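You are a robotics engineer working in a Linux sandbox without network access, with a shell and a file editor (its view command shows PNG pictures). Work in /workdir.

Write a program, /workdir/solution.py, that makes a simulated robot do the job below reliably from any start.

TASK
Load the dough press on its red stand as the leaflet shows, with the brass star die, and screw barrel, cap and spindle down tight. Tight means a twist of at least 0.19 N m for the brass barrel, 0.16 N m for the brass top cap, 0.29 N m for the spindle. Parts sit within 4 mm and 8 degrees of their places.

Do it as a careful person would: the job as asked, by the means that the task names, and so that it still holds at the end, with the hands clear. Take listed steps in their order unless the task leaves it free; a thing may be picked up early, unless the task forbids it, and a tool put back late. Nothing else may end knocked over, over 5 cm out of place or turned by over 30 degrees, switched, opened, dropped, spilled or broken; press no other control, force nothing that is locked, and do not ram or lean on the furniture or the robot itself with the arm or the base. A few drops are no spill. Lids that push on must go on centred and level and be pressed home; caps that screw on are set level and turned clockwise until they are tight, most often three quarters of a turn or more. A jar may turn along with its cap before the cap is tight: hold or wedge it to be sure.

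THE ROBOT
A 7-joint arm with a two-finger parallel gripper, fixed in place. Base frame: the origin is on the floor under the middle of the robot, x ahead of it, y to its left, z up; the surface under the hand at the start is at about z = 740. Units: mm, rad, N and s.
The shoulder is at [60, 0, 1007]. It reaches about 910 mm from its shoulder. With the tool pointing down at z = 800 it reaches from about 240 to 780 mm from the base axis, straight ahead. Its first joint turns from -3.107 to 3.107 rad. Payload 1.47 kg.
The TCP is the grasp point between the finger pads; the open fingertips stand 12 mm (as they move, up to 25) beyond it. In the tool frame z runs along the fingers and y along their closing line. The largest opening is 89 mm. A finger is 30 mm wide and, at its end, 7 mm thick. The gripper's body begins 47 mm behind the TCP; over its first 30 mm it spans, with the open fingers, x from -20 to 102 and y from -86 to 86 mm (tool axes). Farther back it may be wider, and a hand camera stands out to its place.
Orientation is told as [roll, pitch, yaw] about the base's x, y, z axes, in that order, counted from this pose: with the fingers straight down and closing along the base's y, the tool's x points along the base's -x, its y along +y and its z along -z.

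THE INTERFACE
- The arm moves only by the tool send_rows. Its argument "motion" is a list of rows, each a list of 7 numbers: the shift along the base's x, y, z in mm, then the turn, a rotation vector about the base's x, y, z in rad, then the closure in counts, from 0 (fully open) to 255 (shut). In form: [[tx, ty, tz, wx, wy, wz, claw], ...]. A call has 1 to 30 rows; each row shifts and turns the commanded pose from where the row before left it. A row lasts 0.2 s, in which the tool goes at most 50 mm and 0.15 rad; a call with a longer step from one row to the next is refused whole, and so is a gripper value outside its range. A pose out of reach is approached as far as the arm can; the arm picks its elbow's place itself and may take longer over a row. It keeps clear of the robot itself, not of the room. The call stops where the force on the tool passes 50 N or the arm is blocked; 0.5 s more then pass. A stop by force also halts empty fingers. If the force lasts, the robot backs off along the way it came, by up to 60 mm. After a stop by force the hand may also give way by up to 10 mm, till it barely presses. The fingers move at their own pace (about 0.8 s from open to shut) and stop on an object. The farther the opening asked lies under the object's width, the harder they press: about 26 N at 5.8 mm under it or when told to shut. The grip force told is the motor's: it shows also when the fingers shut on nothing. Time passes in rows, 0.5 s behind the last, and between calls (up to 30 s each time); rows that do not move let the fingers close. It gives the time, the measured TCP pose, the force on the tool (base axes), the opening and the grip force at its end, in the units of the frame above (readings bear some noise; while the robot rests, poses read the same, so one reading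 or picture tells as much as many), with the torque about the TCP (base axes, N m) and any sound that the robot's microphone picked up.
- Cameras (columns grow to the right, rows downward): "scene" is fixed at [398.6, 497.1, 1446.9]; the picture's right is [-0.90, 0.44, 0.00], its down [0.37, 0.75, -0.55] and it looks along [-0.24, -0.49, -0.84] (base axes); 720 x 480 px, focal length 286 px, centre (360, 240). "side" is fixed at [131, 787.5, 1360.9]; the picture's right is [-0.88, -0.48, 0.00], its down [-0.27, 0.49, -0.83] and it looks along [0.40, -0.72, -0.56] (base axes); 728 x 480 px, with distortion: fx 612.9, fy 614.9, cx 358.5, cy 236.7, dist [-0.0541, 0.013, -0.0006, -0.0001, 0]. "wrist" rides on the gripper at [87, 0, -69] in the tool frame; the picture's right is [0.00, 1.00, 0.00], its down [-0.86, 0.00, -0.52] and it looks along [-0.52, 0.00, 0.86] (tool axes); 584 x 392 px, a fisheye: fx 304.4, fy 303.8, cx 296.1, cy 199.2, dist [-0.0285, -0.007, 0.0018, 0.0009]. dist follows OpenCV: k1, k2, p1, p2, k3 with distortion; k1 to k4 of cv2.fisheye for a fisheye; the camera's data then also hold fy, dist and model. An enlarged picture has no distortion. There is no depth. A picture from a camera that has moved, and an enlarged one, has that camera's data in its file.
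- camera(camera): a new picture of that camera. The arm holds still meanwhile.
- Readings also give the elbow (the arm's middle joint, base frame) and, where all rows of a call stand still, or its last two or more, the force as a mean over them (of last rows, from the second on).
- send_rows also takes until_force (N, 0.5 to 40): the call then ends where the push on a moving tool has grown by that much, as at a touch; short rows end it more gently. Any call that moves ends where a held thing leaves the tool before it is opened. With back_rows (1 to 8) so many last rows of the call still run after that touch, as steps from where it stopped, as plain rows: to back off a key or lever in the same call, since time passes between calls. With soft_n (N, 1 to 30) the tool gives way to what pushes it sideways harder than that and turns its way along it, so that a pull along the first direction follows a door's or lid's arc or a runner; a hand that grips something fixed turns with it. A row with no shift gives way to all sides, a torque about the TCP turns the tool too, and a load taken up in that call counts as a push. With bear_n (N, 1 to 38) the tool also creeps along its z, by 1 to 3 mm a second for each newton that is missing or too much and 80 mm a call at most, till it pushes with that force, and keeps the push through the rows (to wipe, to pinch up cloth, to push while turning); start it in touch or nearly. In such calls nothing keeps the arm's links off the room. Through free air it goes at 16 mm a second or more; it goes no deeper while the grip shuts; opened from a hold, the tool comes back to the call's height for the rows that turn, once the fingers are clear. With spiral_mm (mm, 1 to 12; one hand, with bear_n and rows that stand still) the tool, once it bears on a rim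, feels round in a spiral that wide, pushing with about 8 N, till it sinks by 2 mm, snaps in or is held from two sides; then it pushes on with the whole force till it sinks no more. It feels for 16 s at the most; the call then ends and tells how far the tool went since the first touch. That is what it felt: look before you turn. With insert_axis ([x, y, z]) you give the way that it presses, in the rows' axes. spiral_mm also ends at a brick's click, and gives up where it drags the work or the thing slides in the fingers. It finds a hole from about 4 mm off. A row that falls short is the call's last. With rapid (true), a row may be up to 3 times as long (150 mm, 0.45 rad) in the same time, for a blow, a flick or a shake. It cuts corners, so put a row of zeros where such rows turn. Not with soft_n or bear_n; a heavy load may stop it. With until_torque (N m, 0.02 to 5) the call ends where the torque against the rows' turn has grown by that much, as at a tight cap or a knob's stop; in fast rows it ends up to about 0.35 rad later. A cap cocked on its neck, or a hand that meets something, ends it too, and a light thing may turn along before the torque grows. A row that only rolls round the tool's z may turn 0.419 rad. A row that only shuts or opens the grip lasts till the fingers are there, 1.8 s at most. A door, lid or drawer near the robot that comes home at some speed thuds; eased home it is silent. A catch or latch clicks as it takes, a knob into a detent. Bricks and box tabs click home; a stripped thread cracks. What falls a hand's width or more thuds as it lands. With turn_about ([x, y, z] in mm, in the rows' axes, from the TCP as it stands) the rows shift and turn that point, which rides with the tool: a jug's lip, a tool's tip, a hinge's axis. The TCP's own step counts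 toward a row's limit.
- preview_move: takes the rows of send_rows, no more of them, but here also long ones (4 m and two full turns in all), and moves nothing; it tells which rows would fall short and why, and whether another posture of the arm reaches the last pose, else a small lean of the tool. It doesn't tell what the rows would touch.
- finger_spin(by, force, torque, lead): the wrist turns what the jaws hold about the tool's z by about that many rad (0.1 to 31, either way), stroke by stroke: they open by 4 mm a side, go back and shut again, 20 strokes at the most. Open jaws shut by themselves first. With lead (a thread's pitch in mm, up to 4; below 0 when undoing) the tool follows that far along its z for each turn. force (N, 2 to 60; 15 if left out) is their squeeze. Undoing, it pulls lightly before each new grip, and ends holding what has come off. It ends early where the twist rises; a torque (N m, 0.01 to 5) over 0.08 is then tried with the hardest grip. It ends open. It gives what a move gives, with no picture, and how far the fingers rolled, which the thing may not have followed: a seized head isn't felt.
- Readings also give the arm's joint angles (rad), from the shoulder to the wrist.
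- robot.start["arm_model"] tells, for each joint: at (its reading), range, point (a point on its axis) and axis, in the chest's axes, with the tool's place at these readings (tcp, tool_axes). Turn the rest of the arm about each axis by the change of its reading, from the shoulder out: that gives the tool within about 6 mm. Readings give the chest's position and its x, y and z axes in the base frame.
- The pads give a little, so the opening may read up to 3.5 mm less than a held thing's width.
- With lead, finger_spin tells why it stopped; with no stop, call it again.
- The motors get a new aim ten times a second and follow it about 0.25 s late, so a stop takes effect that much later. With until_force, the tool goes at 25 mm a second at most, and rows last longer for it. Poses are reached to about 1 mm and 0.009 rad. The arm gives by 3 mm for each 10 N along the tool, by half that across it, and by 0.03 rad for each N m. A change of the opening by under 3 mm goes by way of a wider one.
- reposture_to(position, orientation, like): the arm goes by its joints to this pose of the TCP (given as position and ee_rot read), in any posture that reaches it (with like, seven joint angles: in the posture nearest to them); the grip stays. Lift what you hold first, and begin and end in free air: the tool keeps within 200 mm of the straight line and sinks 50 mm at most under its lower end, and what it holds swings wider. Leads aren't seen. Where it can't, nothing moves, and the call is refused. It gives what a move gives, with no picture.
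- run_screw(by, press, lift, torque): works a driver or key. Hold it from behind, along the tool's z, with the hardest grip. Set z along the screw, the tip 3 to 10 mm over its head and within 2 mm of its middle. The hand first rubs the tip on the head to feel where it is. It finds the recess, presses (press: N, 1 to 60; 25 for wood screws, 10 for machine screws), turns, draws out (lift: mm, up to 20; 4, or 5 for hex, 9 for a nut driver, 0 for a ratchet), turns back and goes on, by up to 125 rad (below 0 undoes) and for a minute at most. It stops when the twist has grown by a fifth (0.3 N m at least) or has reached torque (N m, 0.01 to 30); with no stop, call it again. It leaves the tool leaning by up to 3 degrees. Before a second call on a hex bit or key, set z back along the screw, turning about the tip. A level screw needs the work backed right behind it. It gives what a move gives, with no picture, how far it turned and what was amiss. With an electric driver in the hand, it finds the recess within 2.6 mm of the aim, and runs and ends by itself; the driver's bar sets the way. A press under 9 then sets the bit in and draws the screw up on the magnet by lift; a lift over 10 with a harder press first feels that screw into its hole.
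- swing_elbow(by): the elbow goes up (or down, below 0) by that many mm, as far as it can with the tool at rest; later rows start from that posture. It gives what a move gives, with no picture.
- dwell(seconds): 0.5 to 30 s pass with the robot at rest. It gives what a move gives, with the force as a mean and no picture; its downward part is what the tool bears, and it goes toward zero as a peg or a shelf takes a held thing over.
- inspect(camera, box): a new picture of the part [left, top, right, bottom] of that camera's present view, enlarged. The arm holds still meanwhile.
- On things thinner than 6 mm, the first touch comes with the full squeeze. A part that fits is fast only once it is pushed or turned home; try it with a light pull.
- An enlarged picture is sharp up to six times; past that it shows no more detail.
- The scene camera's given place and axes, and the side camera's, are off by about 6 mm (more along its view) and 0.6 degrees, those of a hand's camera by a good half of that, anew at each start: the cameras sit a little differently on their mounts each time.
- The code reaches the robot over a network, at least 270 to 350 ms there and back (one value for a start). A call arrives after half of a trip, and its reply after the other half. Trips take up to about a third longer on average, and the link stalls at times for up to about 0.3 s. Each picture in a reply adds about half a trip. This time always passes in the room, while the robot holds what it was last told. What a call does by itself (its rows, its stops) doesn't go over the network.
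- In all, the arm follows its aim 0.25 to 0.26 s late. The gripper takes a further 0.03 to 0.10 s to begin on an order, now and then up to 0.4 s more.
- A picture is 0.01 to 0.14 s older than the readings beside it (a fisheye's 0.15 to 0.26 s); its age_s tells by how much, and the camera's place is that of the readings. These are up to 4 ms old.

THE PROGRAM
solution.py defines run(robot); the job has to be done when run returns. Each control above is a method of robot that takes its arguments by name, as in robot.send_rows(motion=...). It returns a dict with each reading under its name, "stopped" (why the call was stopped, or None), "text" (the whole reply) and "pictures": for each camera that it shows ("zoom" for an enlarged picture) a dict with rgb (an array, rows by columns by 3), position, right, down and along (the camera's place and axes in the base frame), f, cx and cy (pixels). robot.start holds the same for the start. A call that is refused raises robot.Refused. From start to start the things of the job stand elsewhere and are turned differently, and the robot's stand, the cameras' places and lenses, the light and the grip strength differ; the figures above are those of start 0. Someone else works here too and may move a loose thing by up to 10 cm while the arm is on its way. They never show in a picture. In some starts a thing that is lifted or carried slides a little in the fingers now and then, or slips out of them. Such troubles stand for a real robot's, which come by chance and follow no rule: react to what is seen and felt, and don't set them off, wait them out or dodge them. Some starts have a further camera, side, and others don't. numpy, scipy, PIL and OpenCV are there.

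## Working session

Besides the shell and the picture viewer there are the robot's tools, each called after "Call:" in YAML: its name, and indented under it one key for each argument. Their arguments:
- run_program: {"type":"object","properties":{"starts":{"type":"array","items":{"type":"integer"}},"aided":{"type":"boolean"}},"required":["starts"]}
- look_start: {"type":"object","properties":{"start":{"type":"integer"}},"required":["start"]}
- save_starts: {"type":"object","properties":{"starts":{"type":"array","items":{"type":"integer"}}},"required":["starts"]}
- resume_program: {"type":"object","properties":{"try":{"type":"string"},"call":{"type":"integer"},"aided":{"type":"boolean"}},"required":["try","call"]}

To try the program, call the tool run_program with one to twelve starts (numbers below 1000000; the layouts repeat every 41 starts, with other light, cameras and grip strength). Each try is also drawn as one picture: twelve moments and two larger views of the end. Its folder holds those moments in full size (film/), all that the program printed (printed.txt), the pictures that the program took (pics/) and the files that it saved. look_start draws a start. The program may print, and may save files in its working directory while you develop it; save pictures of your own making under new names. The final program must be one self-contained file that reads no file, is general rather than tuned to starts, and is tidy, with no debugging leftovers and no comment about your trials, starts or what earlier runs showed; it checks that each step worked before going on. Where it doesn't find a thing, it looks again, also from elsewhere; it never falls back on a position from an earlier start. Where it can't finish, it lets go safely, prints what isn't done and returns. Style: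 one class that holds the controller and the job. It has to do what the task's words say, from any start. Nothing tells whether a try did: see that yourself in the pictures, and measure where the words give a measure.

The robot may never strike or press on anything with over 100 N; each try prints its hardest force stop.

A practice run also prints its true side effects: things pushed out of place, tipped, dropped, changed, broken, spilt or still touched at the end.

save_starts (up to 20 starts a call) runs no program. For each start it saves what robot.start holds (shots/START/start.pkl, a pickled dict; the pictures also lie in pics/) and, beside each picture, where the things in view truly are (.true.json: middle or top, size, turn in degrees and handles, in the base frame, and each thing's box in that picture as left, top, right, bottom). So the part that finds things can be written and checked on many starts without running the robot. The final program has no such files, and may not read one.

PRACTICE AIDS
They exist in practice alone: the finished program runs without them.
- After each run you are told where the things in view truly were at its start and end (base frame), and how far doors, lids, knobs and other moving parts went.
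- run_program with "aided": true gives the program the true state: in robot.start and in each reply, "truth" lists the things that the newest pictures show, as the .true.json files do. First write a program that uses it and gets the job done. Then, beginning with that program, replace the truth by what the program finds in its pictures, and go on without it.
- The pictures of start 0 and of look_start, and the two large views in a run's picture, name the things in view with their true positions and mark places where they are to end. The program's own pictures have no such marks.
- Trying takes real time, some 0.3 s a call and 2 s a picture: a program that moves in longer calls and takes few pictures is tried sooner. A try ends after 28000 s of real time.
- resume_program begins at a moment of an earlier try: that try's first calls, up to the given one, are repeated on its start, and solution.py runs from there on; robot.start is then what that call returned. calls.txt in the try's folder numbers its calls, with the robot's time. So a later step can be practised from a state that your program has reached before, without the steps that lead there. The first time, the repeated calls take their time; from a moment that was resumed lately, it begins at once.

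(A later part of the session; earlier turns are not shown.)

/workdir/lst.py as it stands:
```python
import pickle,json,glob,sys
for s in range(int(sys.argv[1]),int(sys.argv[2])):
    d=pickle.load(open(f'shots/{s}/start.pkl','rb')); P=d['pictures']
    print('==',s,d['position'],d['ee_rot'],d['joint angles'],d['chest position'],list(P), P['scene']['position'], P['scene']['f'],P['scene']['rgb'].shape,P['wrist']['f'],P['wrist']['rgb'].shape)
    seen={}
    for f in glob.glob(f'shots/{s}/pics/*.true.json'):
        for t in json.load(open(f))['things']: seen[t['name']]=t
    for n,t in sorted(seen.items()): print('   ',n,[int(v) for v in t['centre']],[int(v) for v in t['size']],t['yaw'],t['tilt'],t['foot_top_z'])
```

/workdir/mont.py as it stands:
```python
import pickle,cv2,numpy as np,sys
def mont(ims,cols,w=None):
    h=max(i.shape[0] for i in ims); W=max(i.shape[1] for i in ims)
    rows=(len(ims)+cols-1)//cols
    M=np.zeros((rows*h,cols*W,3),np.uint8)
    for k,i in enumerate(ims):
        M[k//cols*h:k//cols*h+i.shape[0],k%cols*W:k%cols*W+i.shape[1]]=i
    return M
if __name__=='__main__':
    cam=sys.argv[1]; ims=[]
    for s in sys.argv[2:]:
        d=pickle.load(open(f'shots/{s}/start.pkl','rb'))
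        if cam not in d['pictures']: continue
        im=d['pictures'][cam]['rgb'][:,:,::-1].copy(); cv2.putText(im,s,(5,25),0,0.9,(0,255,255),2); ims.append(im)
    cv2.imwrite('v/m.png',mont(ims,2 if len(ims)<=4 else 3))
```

View /workdir/v/m1.png

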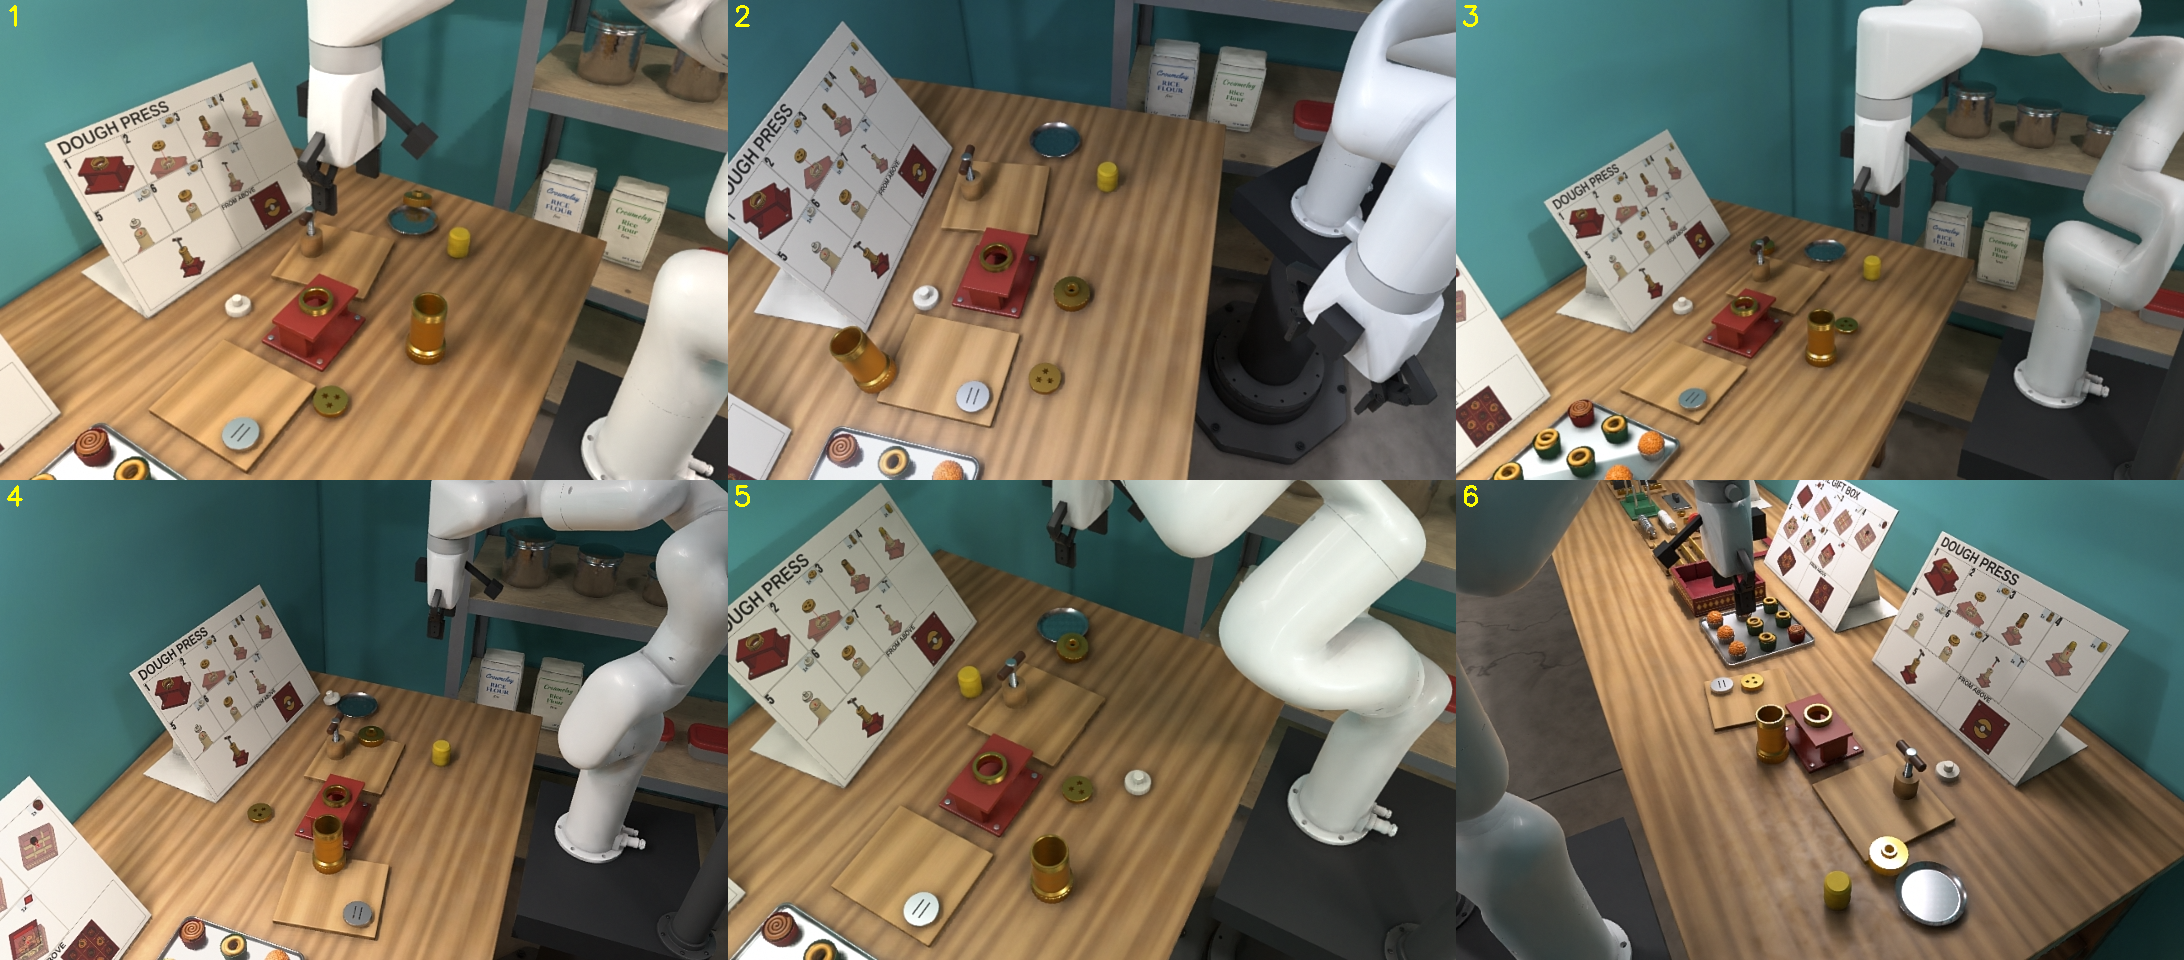

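View /workdir/v/m2.png

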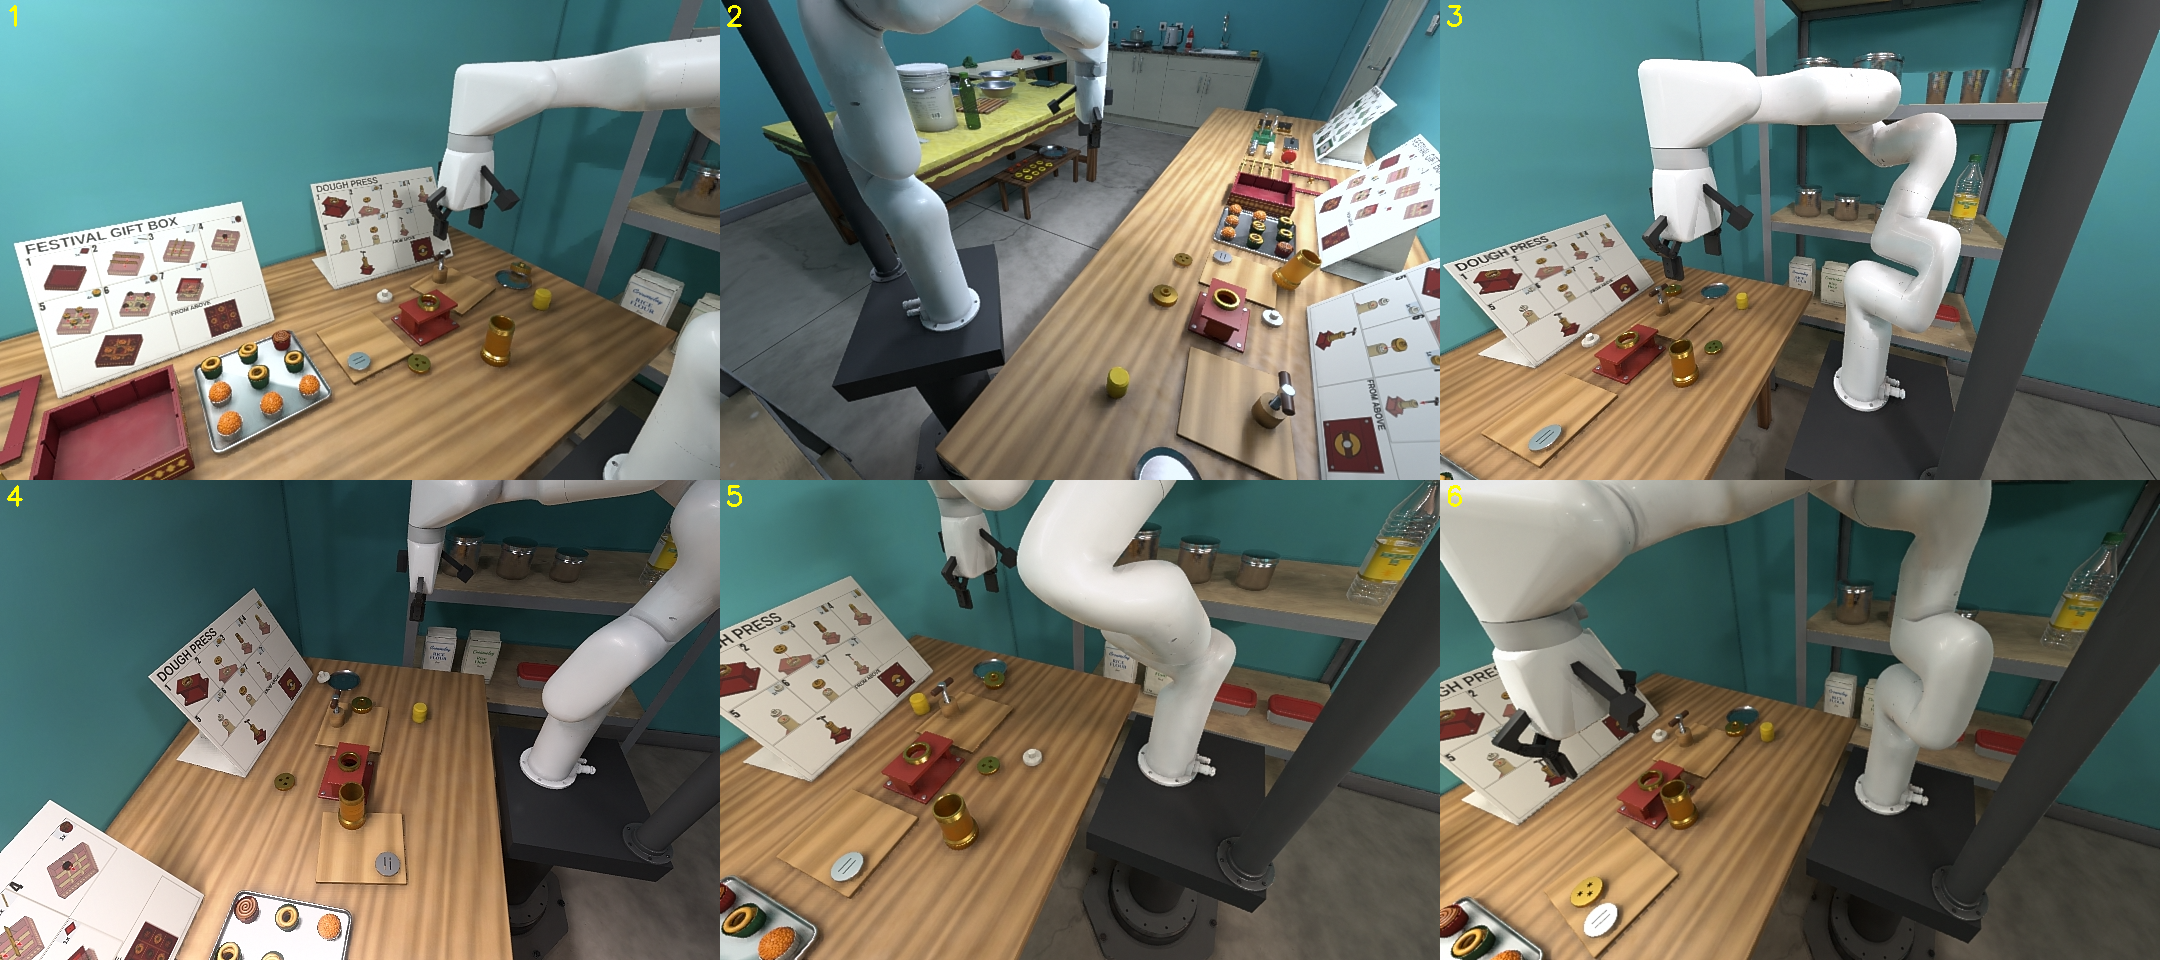

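```bash
cd /workdir; python3 lst.py 20 31
```

```text
== 20 [379.9, 241.5, 1089.3] [0.0, 0.0, 0.0] [0.815, -0.264, -0.143, 1.962, -0.038, 1.442, -2.461] [-0.1, 0.1, 1006.9] ['scene', 'wrist', 'side'] [  51.2  644.6 1289.8] 290.1 (480, 720, 3) 304.4 (392, 584, 3)
    brass barrel [666, 223, 787] [59, 59, 94] 15.0 0 [740.0, 834.0]
    brass star die [352, 231, 746] [47, 47, 12] -82.0 0 [740.0, 752.0]
    brass top cap [354, 148, 752] [58, 58, 25] -142.0 0 [740.0, 765.0]
    die board [545, 385, 745] [150, 170, 10] -90.0 0 [740.0, 750.0]
    dough roll [552, -218, 764] [38, 38, 48] -20.0 0 [740.0, 788.0]
    spindle [623, 31, 796] [64, 18, 92] -98.0 0 [750.0, 842.0]
    spindle board [579, 38, 765] [170, 170, 50] -98.0 0 [740.0, 790.0]
    steel ribbon die [495, 427, 755] [47, 47, 10] -90.0 0 [750.0, 760.0]
    white piston [432, 30, 753] [41, 41, 26] -116.0 0 [740.0, 766.0]
== 21 [271.4, 336.1, 1088.7] [0.0, 0.0, 0.0] [0.998, -0.274, 0.009, 1.976, 0.002, 1.44, -2.135] [0.0, 0.1, 1006.9] ['scene', 'wrist', 'side'] [ 398.8  496.7 1287.1] 297.6 (480, 720, 3) 304.4 (392, 584, 3)
    brass barrel [406, 374, 787] [59, 59, 94] 176.0 0 [740.0, 834.0]
    brass star die [660, 342, 746] [47, 47, 12] -142.0 0 [740.0, 752.0]
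    brass top cap [414, 270, 752] [58, 58, 25] -140.0 0 [740.0, 765.0]
    dough roll [704, 7, 764] [38, 38, 48] -59.0 0 [740.0, 788.0]
    spindle [590, 145, 796] [64, 18, 92] -90.0 0 [750.0, 842.0]
    steel ribbon die [495, 527, 755] [47, 47, 10] -90.0 0 [750.0, 760.0]
    white piston [338, 139, 753] [41, 41, 26] 78.0 0 [740.0, 766.0]
== 22 [438.4, -13.3, 1067.4] [0.0, 0.0, 0.0] [1.346, -0.787, -0.942, 2.051, -0.611, 1.614, -2.597] [-0.2, 0.0, 1006.9] ['scene', 'wrist', 'side'] [ 398.9  645.9 1287.7] 284.3 (480, 720, 3) 304.4 (392, 584, 3)
    brass barrel [608, 529, 797] [59, 59, 94] 33.0 0 [750.0, 844.0]
    brass star die [677, 298, 746] [47, 47, 12] -40.0 0 [740.0, 752.0]
    brass top cap [433, 131, 752] [58, 58, 25] 91.0 0 [740.0, 765.0]
    dough roll [508, -109, 764] [38, 38, 48] -140.0 0 [740.0, 788.0]
    rice flour tin lid [300, -440, 1064] [122, 122, 15] 90.0 0 [1057.0, 1072.0]
    spindle [658, 146, 796] [64, 18, 92] -83.0 0 [750.0, 842.0]
    spindle board [614, 140, 765] [170, 170, 50] -83.0 0 [740.0, 790.0]
    steel saucer [515, -25, 746] [100, 98, 13] 90.0 0 [740.0, 753.0]
    white piston [398, 409, 753] [41, 41, 26] 51.0 0 [740.0, 766.0]
== 23 [425.4, 33.2, 1111.3] [0.0, 0.0, 0.0] [1.412, -0.73, -0.857, 1.953, -0.532, 1.698, -2.515] [0.1, 0.1, 1007.1] ['scene', 'wrist', 'side'] [ 226.5  497.5 1444.1] 307.4 (480, 720, 3) 304.4 (392, 584, 3)
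    brass barrel [542, 442, 797] [59, 59, 94] 157.0 0 [750.0, 844.0]
    brass star die [651, 349, 746] [47, 47, 12] 136.0 0 [740.0, 752.0]
    brass top cap [303, 241, 752] [58, 58, 25] 83.0 0 [740.0, 765.0]
    dough roll [317, -41, 764] [38, 38, 48] -117.0 0 [740.0, 788.0]
    spindle [596, 148, 796] [64, 18, 92] -89.0 0 [750.0, 842.0]
    spindle board [551, 147, 765] [170, 170, 50] -89.0 0 [740.0, 790.0]
    steel saucer [515, -25, 746] [100, 98, 13] 90.0 0 [740.0, 753.0]
    white piston [648, 71, 760] [41, 41, 26] 134.0 25 [736.0, 783.0]
== 24 [224.5, 351.3, 1027.8] [0.0, 0.0, 0.0] [1.154, -0.305, -0.017, 2.178, -0.005, 1.269, -2.004] [-0.2, 0.1, 1006.9] ['scene', 'wrist', 'side'] [ 398.3  645.9 1287.9] 277.9 (480, 720, 3) 304.4 (392, 584, 3)
    brass barrel [677, 391, 787] [59, 59, 94] -156.0 0 [740.0, 834.0]
    brass star die [346, 338, 746] [47, 47, 12] 96.0 0 [740.0, 752.0]
    brass top cap [547, 29, 752] [58, 58, 25] 121.0 0 [740.0, 765.0]
    cup of fried coils [421, 619, 760] [42, 41, 32] 151.0 0 [744.0, 775.0]
    cup of fried rings [318, 619, 760] [42, 41, 32] -37.0 0 [744.0, 776.0]
    die board [505, 483, 745] [150, 170, 10] -54.0 0 [740.0, 750.0]
    dough roll [795, 292, 764] [38, 38, 48] -139.0 0 [740.0, 788.0]
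    orange laddu [267, 671, 763] [42, 41, 38] -84.0 0 [744.0, 781.0]
    spindle [731, 237, 796] [64, 18, 92] -42.0 0 [750.0, 842.0]
    square steel tray [318, 619, 746] [215, 215, 12] -45.0 0 [740.0, 752.0]
    steel ribbon die [440, 487, 755] [47, 47, 10] -54.0 0 [750.0, 760.0]
    white piston [512, 446, 763] [41, 41, 26] -93.0 0 [750.0, 776.0]
== 25 [294.8, 438.1, 1065.2] [0.0, 0.0, 0.0] [1.072, 0.061, 0.007, 1.688, 0.0, 1.393, -2.063] [-0.2, -0.1, 1007.2] ['scene', 'wrist', 'side'] [ 400.3  646.5 1287.1] 281.7 (480, 720, 3) 304.4 (392, 584, 3)
    brass barrel [568, 436, 797] [59, 59, 94] -161.0 0 [750.0, 844.0]
    brass star die [662, 359, 746] [47, 47, 12] 82.0 0 [740.0, 752.0]
    brass top cap [628, 12, 761] [58, 58, 25] 124.0 18 [736.0, 785.0]
    die board [514, 499, 745] [150, 170, 10] -84.0 0 [740.0, 750.0]
    dough roll [512, 22, 764] [38, 38, 48] 170.0 0 [740.0, 788.0]
    orange laddu [490, 640, 763] [42, 41, 38] -176.0 0 [744.0, 781.0]
    spindle [604, 156, 796] [64, 18, 92] -89.0 0 [750.0, 842.0]
    steel ribbon die [460, 535, 755] [47, 47, 10] -84.0 0 [750.0, 760.0]
    white piston [365, 336, 753] [41, 41, 26] -124.0 0 [740.0, 766.0]
== 26 [318.9, 392.3, 1034.0] [0.0, 0.0, 0.0] [0.977, -0.031, 0.01, 1.883, 0.0, 1.29, -2.154] [-0.1, 0.2, 1007.0] ['scene', 'wrist', 'side'] [ 222.5  646.4 1287.8] 355.3 (480, 720, 3) 304.4 (392, 584, 3)
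    brass barrel [603, 512, 787] [59, 59, 94] -72.0 0 [740.0, 834.0]
    brass star die [329, 435, 756] [47, 47, 12] 0.0 0 [750.0, 762.0]
    brass top cap [443, 350, 752] [58, 58, 25] 15.0 0 [740.0, 765.0]
    cup of fried rings [299, 709, 760] [42, 41, 32] 10.0 0 [744.0, 776.0]
    die board [342, 532, 745] [150, 170, 10] -52.0 0 [740.0, 750.0]
    dough roll [807, 357, 764] [38, 38, 48] 17.0 0 [740.0, 788.0]
    orange laddu [196, 709, 763] [42, 41, 38] -178.0 0 [744.0, 781.0]
    spindle [668, 378, 796] [64, 18, 92] -45.0 0 [750.0, 842.0]
    spindle board [636, 346, 765] [170, 170, 50] -45.0 0 [740.0, 790.0]
    steel ribbon die [276, 535, 755] [47, 47, 10] -52.0 0 [750.0, 760.0]
    white piston [664, 41, 753] [41, 41, 26] -114.0 0 [740.0, 766.0]
== 27 [397.5, 237.1, 1087.0] [0.0, 0.0, 0.0] [0.808, -0.227, -0.171, 1.932, -0.038, 1.433, -2.494] [-0.1, 0.0, 1006.9] ['scene', 'wrist', 'side'] [ 403.6 -497.3 1448. ] 276.7 (480, 720, 3) 304.4 (392, 584, 3)
    brass barrel [745, 218, 787] [59, 59, 94] -55.0 0 [740.0, 834.0]
    brass star die [645, 314, 753] [47, 47, 12] 13.0 29 [733.0, 774.0]
    brass top cap [650, -302, 752] [58, 58, 25] -16.0 0 [740.0, 765.0]
    cup of fried rings [613, 390, 760] [42, 41, 32] -35.0 0 [744.0, 776.0]
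    die board [584, 240, 745] [150, 170, 10] -97.0 0 [740.0, 750.0]
    dough roll [454, -269, 764] [38, 38, 48] -89.0 0 [740.0, 788.0]
    orange laddu [540, 463, 763] [42, 41, 38] 137.0 0 [744.0, 781.0]
    spindle [716, -104, 796] [64, 18, 92] -90.0 0 [750.0, 842.0]
    steel ribbon die [539, 288, 755] [47, 47, 10] -97.0 0 [750.0, 760.0]
    white piston [435, 31, 753] [41, 41, 26] 34.0 0 [740.0, 766.0]
== 28 [408.3, 143.3, 1052.5] [0.0, 0.0, 0.0] [1.234, -0.473, -0.677, 2.135, -0.293, 1.395, -2.477] [0.1, 0.0, 1007.0] ['scene', 'wrist', 'side'] [ 222.7  498.6 1446.8] 329.2 (480, 720, 3) 304.4 (392, 584, 3)
    brass barrel [674, 468, 792] [59, 59, 94] 171.0 13 [739.0, 846.0]
    brass star die [570, 485, 756] [47, 47, 12] -105.0 0 [750.0, 762.0]
    brass top cap [665, -20, 752] [58, 58, 25] 39.0 0 [740.0, 765.0]
    dough roll [429, 98, 764] [38, 38, 48] -18.0 0 [740.0, 788.0]
    spindle [637, 148, 796] [64, 18, 92] -85.0 0 [750.0, 842.0]
    spindle board [592, 144, 765] [170, 170, 50] -85.0 0 [740.0, 790.0]
    steel saucer [515, -25, 746] [100, 98, 13] 90.0 0 [740.0, 753.0]
    white piston [387, 165, 753] [41, 41, 26] 28.0 0 [740.0, 766.0]
== 29 [437.2, -36.4, 1042.4] [-0.002, -0.002, 0.0] [1.321, -0.852, -0.979, 2.114, -0.675, 1.59, -2.611] [-0.1, 0.0, 1007.0] ['scene', 'wrist', 'side'] [ 223.7  497.5 1448.1] 293.2 (480, 720, 3) 304.4 (392, 584, 3)
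    brass barrel [595, 463, 797] [59, 59, 94] -92.0 0 [750.0, 844.0]
    brass star die [447, 348, 746] [47, 47, 12] 109.0 0 [740.0, 752.0]
    brass top cap [737, 19, 752] [58, 58, 25] 103.0 0 [740.0, 765.0]
    dough roll [477, -98, 764] [38, 38, 48] -171.0 0 [740.0, 788.0]
    rice flour tin [350, -440, 1008] [114, 114, 120] 90.0 0 [948.0, 1068.0]
    rice flour tin lid [350, -440, 1064] [122, 122, 15] 90.0 0 [1057.0, 1072.0]
    spindle [607, 132, 796] [64, 18, 92] -102.0 0 [750.0, 842.0]
    spindle board [563, 141, 765] [170, 170, 50] -102.0 0 [740.0, 790.0]
    steel saucer [565, -25, 746] [100, 98, 13] 90.0 0 [740.0, 753.0]
    white piston [724, 340, 753] [41, 41, 26] 55.0 0 [740.0, 766.0]
== 30 [65.0, 449.1, 1112.0] [0.0, 0.0, 0.0] [1.532, -0.089, 0.026, 1.724, 0.002, 1.506, -1.583] [-0.0, -0.2, 1007.1] ['scene', 'wrist', 'side'] [ 219.5  647.7 1446.4] 321.6 (480, 720, 3) 304.4 (392, 584, 3)
    brass barrel [380, 663, 793] [59, 59, 94] 103.0 15 [738.0, 848.0]
    brass star die [382, 407, 746] [47, 47, 12] 88.0 0 [740.0, 752.0]
    brass top cap [266, 392, 752] [58, 58, 25] 120.0 0 [740.0, 765.0]
    dough roll [582, 131, 764] [38, 38, 48] 107.0 0 [740.0, 788.0]
    spindle [604, 475, 796] [64, 18, 92] -40.0 0 [750.0, 842.0]
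    steel ribbon die [222, 588, 755] [47, 47, 10] -27.0 0 [750.0, 760.0]
    white piston [513, 286, 753] [41, 41, 26] -123.0 0 [740.0, 766.0]
```

```bash
cd /workdir; cat > base.py <<'E'
import numpy as np, cv2, pickle
from scipy.spatial.transform import Rotation as Rot
R0=np.diag([-1.,1.,-1.])
def rot_of(rpy): return Rot.from_euler('xyz',rpy).as_matrix()@R0
def rpy_of(R): return Rot.from_matrix(R@R0.T).as_euler('xyz')
class B:
    def __init__(s,robot):
        s.r=robot; s.last=robot.start; s.claw=0; s.n=0
    @property
    def p(s): return np.array(s.last['position'],float)
    @property
    def R(s): return rot_of(s.last['ee_rot'])
    def note(s,res,tag=''):
        if 'position' in res: s.last=res
        print('>>',tag,'|',res['text'].replace('\n','; ')[:700]); return res
    def rows(s,rows,**kw):
        return s.note(s.r.send_rows(motion=[[float(v) for v in r] for r in rows],**kw),'rows')
    def go(s,p,R=None,step=40,astep=0.14,**kw):
        R=s.R if R is None else R
        d=np.array(p,float)-s.p; w=Rot.from_matrix(R@s.R.T).as_rotvec()
        n=int(max(1,np.ceil(np.linalg.norm(d)/step),np.ceil(np.linalg.norm(w)/astep)))
        rows=[[*(d/n),*(w/n),s.claw]]*n
        while rows:
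            res=s.rows(rows[:30],**kw); rows=rows[30:]
            if res['stopped']: break
        return res
    def grip(s,c):
        s.claw=c; return s.rows([[0,0,0,0,0,0,c]])
    def save(s,res,name):
        pickle.dump(res,open(name+'.pkl','wb'))
E
cat > solution.py <<'E'
import sys; sys.path.insert(0,'/workdir')
E
cat base.py > solution.py; cat >> solution.py <<'E'
def run(robot):
    b=B(robot)
    r=b.go([620,-60,1000],rot_of([0,-0.55,0]))
    print(r.keys(), list(r['pictures']))
    r=robot.camera(camera='wrist'); print(r.keys(), r['text'])
    for box in ([100,20,300,160],[280,20,480,160],[100,140,300,280],[280,140,480,280],[60,0,520,320]):
        r=robot.inspect(camera='wrist',box=box); z=r['pictures']['zoom']; print(r['text'],{k:(v if k!='rgb' else v.shape) for k,v in z.items()})
    b.go([540,0,960],rot_of([0,0,0]))
    robot.camera(camera='wrist')
    robot.inspect(camera='side',box=[260,260,380,380])
    robot.inspect(camera='side',box=[380,280,480,380])
    robot.inspect(camera='side',box=[270,190,370,270])
E
```

```text
(no output)
```

Call:
run_program:
  starts: [1]
  aided: true

```text
start 1: the program ran to its end; ended at 9 s after 12 calls; force stops 0; side effects: none; picture: runs/003_start1/film.png
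truly, at the start (base frame, mm): brass star die middle [430.0, 121.0, 746.0], turned -96.0 degrees; dough roll middle [416.0, -276.0, 764.0], turned 174.0 degrees; white piston middle [660.0, 43.0, 753.0], turned 157.0 degrees; brass barrel middle [364.0, -34.0, 787.0], turned 75.0 degrees; brass top cap middle [549.0, -380.0, 760.0], turned 103.0 degrees; spindle middle [638.0, -134.0, 796.0], turned -79.0 degrees; die board middle [545.0, 185.0, 745.0], turned -90.0 degrees; spindle board middle [594.0, -142.0, 765.0], turned -79.0 degrees; steel ribbon die middle [495.0, 227.0, 755.0], turned -90.0 degrees; orange laddu middle [490.0, 340.0, 763.0], turned -176.0 degrees; press leaflet middle [842.0, -80.0, 873.0], turned -95.0 degrees; cup of fried rings middle [563.0, 340.0, 760.0], turned -35.0 degrees; steel saucer middle [529.0, -318.0, 746.0], turned 91.0 degrees; cup of fried coils middle [636.0, 340.0, 760.0], turned 106.0 degrees
truly, at the end (base frame, mm): brass star die middle [430.0, 121.0, 746.0], turned -96.0 degrees; dough roll middle [416.0, -276.0, 764.0], turned 174.0 degrees; white piston middle [660.0, 43.0, 753.0], turned 157.0 degrees; brass barrel middle [364.0, -34.0, 787.0], turned 75.0 degrees; brass top cap middle [549.0, -380.0, 760.0], turned 103.0 degrees; spindle middle [638.0, -134.0, 796.0], turned -79.0 degrees; spindle board middle [594.0, -142.0, 765.0], turned -79.0 degrees; die board middle [545.0, 185.0, 745.0], turned -90.0 degrees; steel ribbon die middle [495.0, 227.0, 755.0], turned -90.0 degrees; press leaflet middle [842.0, -80.0, 873.0], turned -95.0 degrees; steel saucer middle [529.0, -318.0, 746.0], turned 91.0 degrees; cup of fried rings middle [563.0, 340.0, 760.0], turned -35.0 degrees; orange laddu middle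 [490.0, 340.0, 763.0], turned -176.0 degrees; cup of fried coils middle [636.0, 340.0, 760.0], turned 106.0 degrees
71, -1.417, 2.117, -1.112, 0.81, -2.532]; elbow: [103.7, -202.0, 1220.6]; joints allow a turn about the tool's z of: [6.283, -0.524]; chest position: [-0.0, 0.0, 1006.9]; chest axes: [[1.0, 0.0, 0.0], [0.0, 1.0, 0.0], [0.0, 0.0, 1.0]]
dict_keys(['stopped', 'text', 't', 'position', 'ee_rot', 'wrist_force', 'wrist_torque', 'opening', 'grip_force', 'joint angles', 'elbow', "joints allow a turn about the tool's z of", 'chest position', 'chest axes', 'truth', 'pictures']) []
dict_keys(['stopped', 'text', 'taken', 'truth', 'pictures']) taken
2.04 times; it has an f, cx and cy of its own {'position': array([ 507.6,  -57.6, 1013.6]), 'right': array([-3.e-04,  1.e+00,  2.e-03]), 'down': array([ 0.4601, -0.0017,  0.8879]), 'along': array([ 0.8879,  0.0012, -0.4601]), 'f': 622.4, 'cx': 574.6, 'cy': 595.5, 'age_s': 0.164, 'rgb': (584, 584, 3)}
2.13 times; it has an f, cx and cy of its own {'position': array([ 507.6,  -57.6, 1013.6]), 'right': array([-2.e-04,  1.e+00,  2.e-03]), 'down': array([ 0.4601, -0.0017,  0.8879]), 'along': array([ 0.8879,  0.0011, -0.4601]), 'f': 648.4, 'cx': 39.2, 'cy': 599.9, 'age_s': 0.17, 'rgb': (584, 584, 3)}
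2.39 times; it has an f, cx and cy of its own {'position': array([ 507.6,  -57.6, 1013.6]), 'right': array([-2.e-04,  1.e+00,  2.e-03]), 'down': array([ 0.4601, -0.0017,  0.8879]), 'along': array([ 0.8879,  0.0011, -0.4601]), 'f': 726.2, 'cx': 574.4, 'cy': 258.7, 'age_s': 0.162, 'rgb': (584, 584, 3)}
2.46 times; it has an f, cx and cy of its own {'position': array([ 507.6,  -57.6, 1013.6]), 'right': array([-2.e-04,  1.e+00,  2.e-03]), 'down': array([ 0.4601, -0.0017,  0.8879]), 'along': array([ 0.8879,  0.0011, -0.4601]), 'f': 750.0, 'cx': 40.7, 'cy': 258.5, 'age_s': 0.165, 'rgb': (584, 584, 3)}
0.75 times; it has an f, cx and cy of its own {'position': array([ 507.6,  -57.6, 1013.6]), 'right': array([-2.e-04,  1.e+00,  2.e-03]), 'down': array([ 0.4601, -0.0017,  0.8879]), 'along': array([ 0.8879,  0.0011, -0.4601]), 'f': 228.2, 'cx': 306.4, 'cy': 356.5, 'age_s': 0.181, 'rgb': (584, 584, 3)}
>> rows | t: 6.9; position: [540.2, -1.4, 961.8]; ee_rot: [-0.007, -0.007, 0.002]; wrist_force: [0.8, 1.3, 0.0]; wrist_torque: [0.0, 0.05, 0.02]; opening: 88.6; grip_force: 0.0; joint angles: [1.775, -0.698, -1.48, 1.967, -0.73, 1.325, -2.609]; elbow: [148.4, -168.6, 1234.8]; joints allow a turn about the tool's z of: [6.109, -0.524]; chest position: [0.1, 0.1, 1006.9]; chest axes: [[1.0, 0.0001, -0.0001], [-0.0001, 1.0, 0.0], [0.0001, 0.0, 1.0]]
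```

```bash
cd /workdir; ls -R runs/003_start1; cat runs/003_start1/calls.txt; cat runs/003_start1/printed.txt | head -5; python3 -c "
import cv2,glob
from mont import mont
f=sorted(glob.glob('runs/003_start1/pics/*zoom*.png'));print(f)
cv2.imwrite('v/m1.png',mont([cv2.imread(x) for x in f[:4]],2))
cv2.imwrite('v/m2.png',mont([cv2.imread(x) for x in f[4:]]+[cv2.imread(x) for x in sorted(glob.glob('runs/003_start1/pics/*wrist.png'))[-2:]],3))
"
```

```text
runs/003_start1:
calls.txt
film
film.png
pics
printed.txt
solution.py

runs/003_start1/film:
00_0s.png
01_0s.png
02_0s.png
03_5s.png
04_5s.png
05_5s.png
06_5s.png
07_5s.png
08_5s.png
09_9s.png
10_9s.png
11_9s.png

runs/003_start1/pics:
000_scene.json
000_scene.png
000_side.json
000_side.png
000_wrist.json
000_wrist.png
002_wrist.json
002_wrist.png
003_zoom.json
003_zoom.png
004_zoom.json
004_zoom.png
005_zoom.json
005_zoom.png
006_zoom.json
006_zoom.png
007_zoom.json
007_zoom.png
010_wrist.json
010_wrist.png
011_zoom.json
011_zoom.png
012_zoom.json
012_zoom.png
013_zoom.json
013_zoom.png
1 1.8 s send_rows
2 2.2 s camera
3 2.8 s inspect
4 3.3 s inspect
5 3.9 s inspect
6 4.5 s inspect
7 5.0 s inspect
8 6.9 s send_rows
9 7.3 s camera
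10 7.8 s inspect
11 8.4 s inspect
12 8.9 s inspect
>> rows | t: 1.8; position: [618.1, -57.5, 999.7]; ee_rot: [0.003, -0.545, 0.0]; wrist_force: [-0.1, -0.2, 0.2]; wrist_torque: [-0.03, -0.02, 0.02]; opening: 88.6; grip_force: 0.1; joint angles: [1.525, -0.771, -1.417, 2.117, -1.112, 0.81, -2.532]; elbow: [103.7, -202.0, 1220.6]; joints allow a turn about the tool's z of: [6.283, -0.524]; chest position: [-0.0, 0.0, 1006.9]; chest axes: [[1.0, 0.0, 0.0], [0.0, 1.0, 0.0], [0.0, 0.0, 1.0]]
dict_keys(['stopped', 'text', 't', 'position', 'ee_rot', 'wrist_force', 'wrist_torque', 'opening', 'grip_force', 'joint angles', 'elbow', "joints allow a turn about the tool's z of", 'chest position', 'chest axes', 'truth', 'pictures']) []
dict_keys(['stopped', 'text', 'taken', 'truth', 'pictures']) taken
2.04 times; it has an f, cx and cy of its own {'position': array([ 507.6,  -57.6, 1013.6]), 'right': array([-3.e-04,  1.e+00,  2.e-03]), 'down': array([ 0.4601, -0.0017,  0.8879]), 'along': array([ 0.8879,  0.0012, -0.4601]), 'f': 622.4, 'cx': 574.6, 'cy': 595.5, 'age_s': 0.164, 'rgb': (584, 584, 3)}
2.13 times; it has an f, cx and cy of its own {'position': array([ 507.6,  -57.6, 1013.6]), 'right': array([-2.e-04,  1.e+00,  2.e-03]), 'down': array([ 0.4601, -0.0017,  0.8879]), 'along': array([ 0.8879,  0.0011, -0.4601]), 'f': 648.4, 'cx': 39.2, 'cy': 599.9, 'age_s': 0.17, 'rgb': (584, 584, 3)}
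['runs/003_start1/pics/003_zoom.png', 'runs/003_start1/pics/004_zoom.png', 'runs/003_start1/pics/005_zoom.png', 'runs/003_start1/pics/006_zoom.png', 'runs/003_start1/pics/007_zoom.png', 'runs/003_start1/pics/011_zoom.png', 'runs/003_start1/pics/012_zoom.png', 'runs/003_start1/pics/013_zoom.png']
```

View /workdir/v/m1.png

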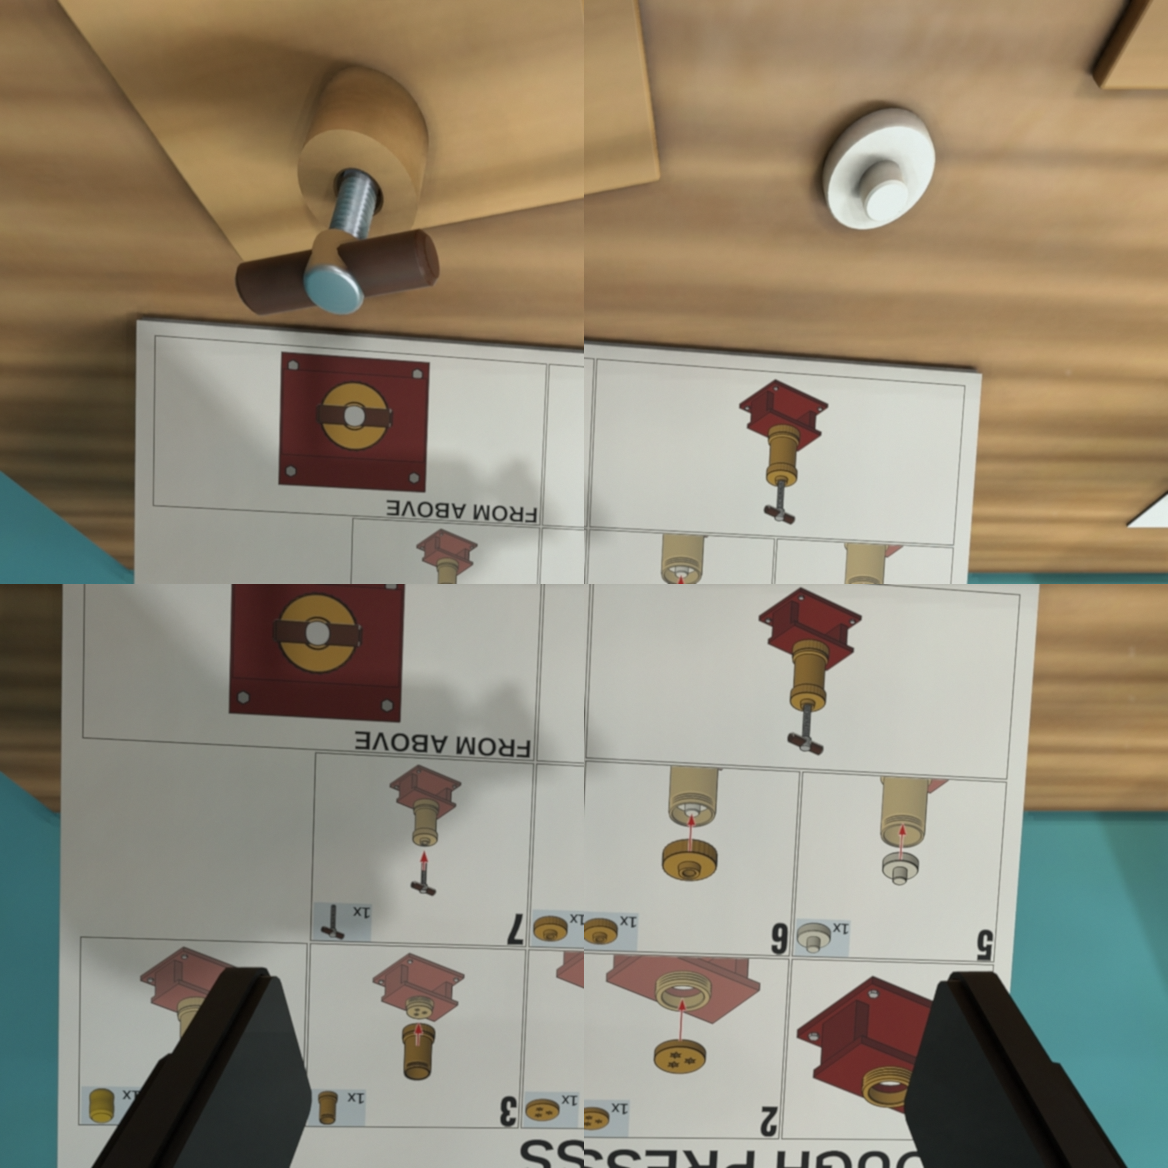

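View /workdir/v/m2.png

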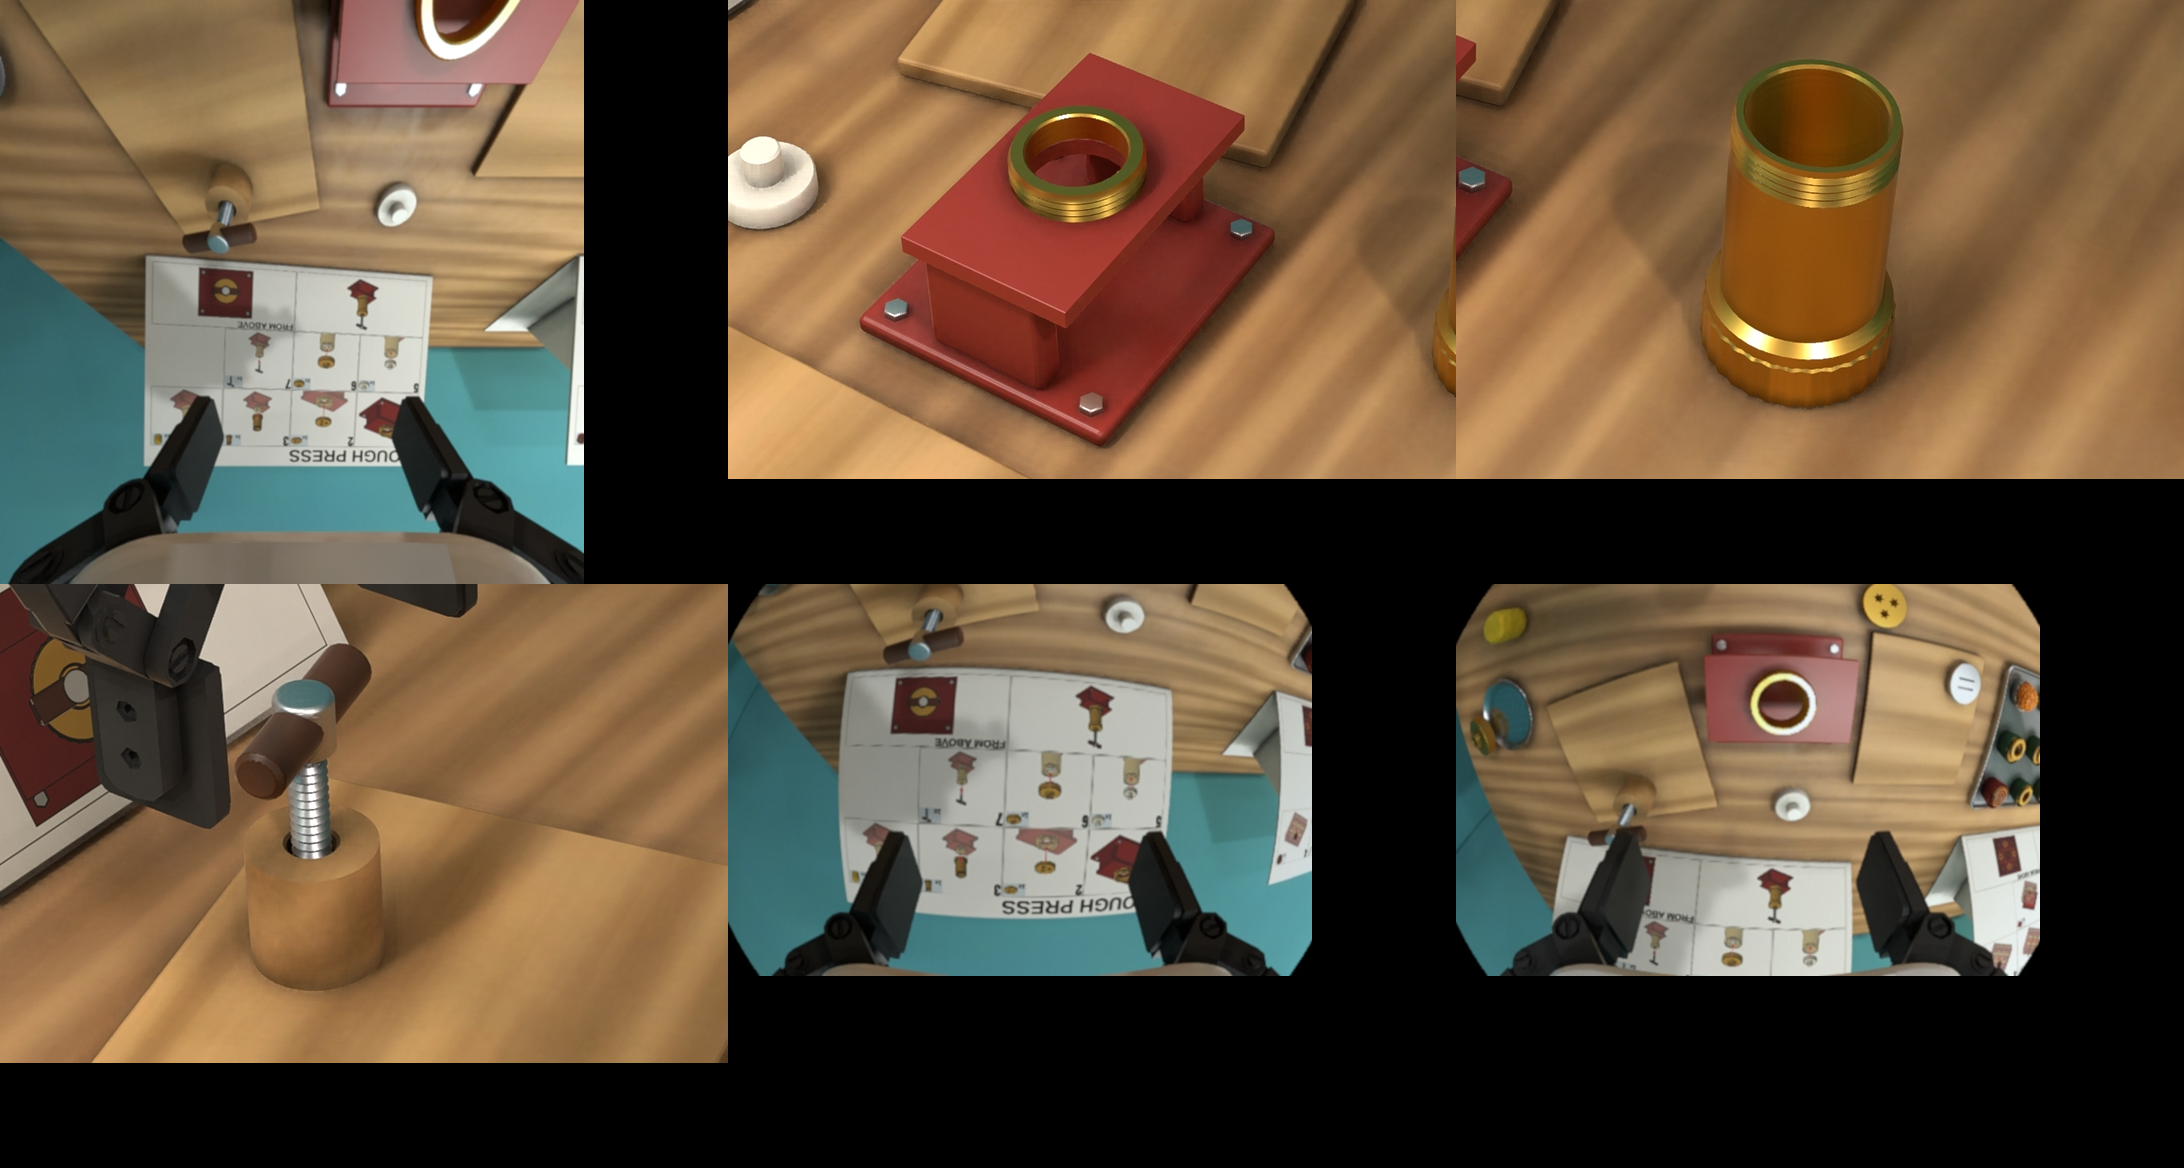

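```bash
cd /workdir; cat >> base.py <<'E'
def project(c,P):
    q=(np.asarray(P,float)-c['position'])@np.array([c['right'],c['down'],c['along']]).T
    x,y,z=q[...,0],q[...,1],q[...,2]; fy=c.get('fy',c['f']); m=c.get('model')
    if m=='fisheye':
        r=np.hypot(x,y)+1e-9; t=np.arctan2(r,z); k=c['dist']; t2=t*t
        s=t*(1+t2*(k[0]+t2*(k[1]+t2*(k[2]+t2*k[3]))))/r; u,v=x*s,y*s
    else:
        u,v=x/z,y/z
        if m=='radial':
            k=c['dist']; r2=u*u+v*v; g=1+r2*(k[0]+r2*(k[1]+r2*k[4]))
            u,v=u*g+2*k[2]*u*v+k[3]*(r2+2*u*u),v*g+k[2]*(r2+2*v*v)+2*k[3]*u*v
    return np.stack([c['cx']+c['f']*u,c['cy']+fy*v],-1)
def wristcam(b):
    c=dict(b.r.start['pictures']['wrist']); Rs=rot_of(b.r.start['ee_rot']); ps=np.array(b.r.start['position'])
    T=b.R@Rs.T
    c['position']=b.p+T@(c['position']-ps)
    for k in('right','down','along'): c[k]=T@c[k]
    return c
def zoom(b,P,rad,cam='wrist',name=None):
    c=wristcam(b) if cam=='wrist' else b.r.start['pictures'][cam]
    u=project(c,P); h=max(c['f']*rad/np.linalg.norm(np.array(P)-c['position']),20)
    H,W=c['rgb'].shape[:2]
    box=[int(max(0,u[0]-h)),int(max(0,u[1]-h)),int(min(W,u[0]+h)),int(min(H,u[1]+h))]
    r=b.r.inspect(camera=cam,box=box); r['tool']=(b.p,b.R)
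    if name: b.save(r,name)
    return r
E
cat base.py > solution.py; cat >> solution.py <<'E'
def run(robot):
    b=B(robot)
    T={t['name']:t for t in robot.start['truth']}
    b.go([640,-80,1050],rot_of([0,-0.55,0]))
    robot.camera(camera='wrist')
    for y in (60,-35,-130,-225):
        for z,x in ((950,870),(880,825)):
            zoom(b,[x-(y+80)*-0.087,y,z],65)
    for name,P in (('neck',[545,15,810]),('die',[430,121,746]),('piston',[660,43,753]),('barrel',[364,-34,787]),('dough',[416,-276,764]),('spindle',[638,-134,800]),('cap',[549,-380,760])):
        P=np.array(P,float)
        for k,(pitch,dist) in enumerate(((0.5,260),(-0.5,260))):
            R=rot_of([0,pitch,0])
            al=R@np.array([-0.52,0,0.86]); 
            p=P-al*dist-R@np.array([87,0,-69.])
            if name in('barrel','dough','die') and k==1:
                R=rot_of([0,pitch,1.2 if name!='die' else -1.5]); al=R@np.array([-0.52,0,0.86]); p=P-al*dist-R@np.array([87,0,-69.])
            p[2]=max(p[2],900)
            b.go([b.p[0],b.p[1],max(b.p[2],950)])
            b.go([p[0],p[1],max(p[2],950)],R); b.go(p,R)
            zoom(b,P,65 if name in('barrel','spindle') else 42,name=f'{name}{k}')
E
```

```text
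(no output)
```

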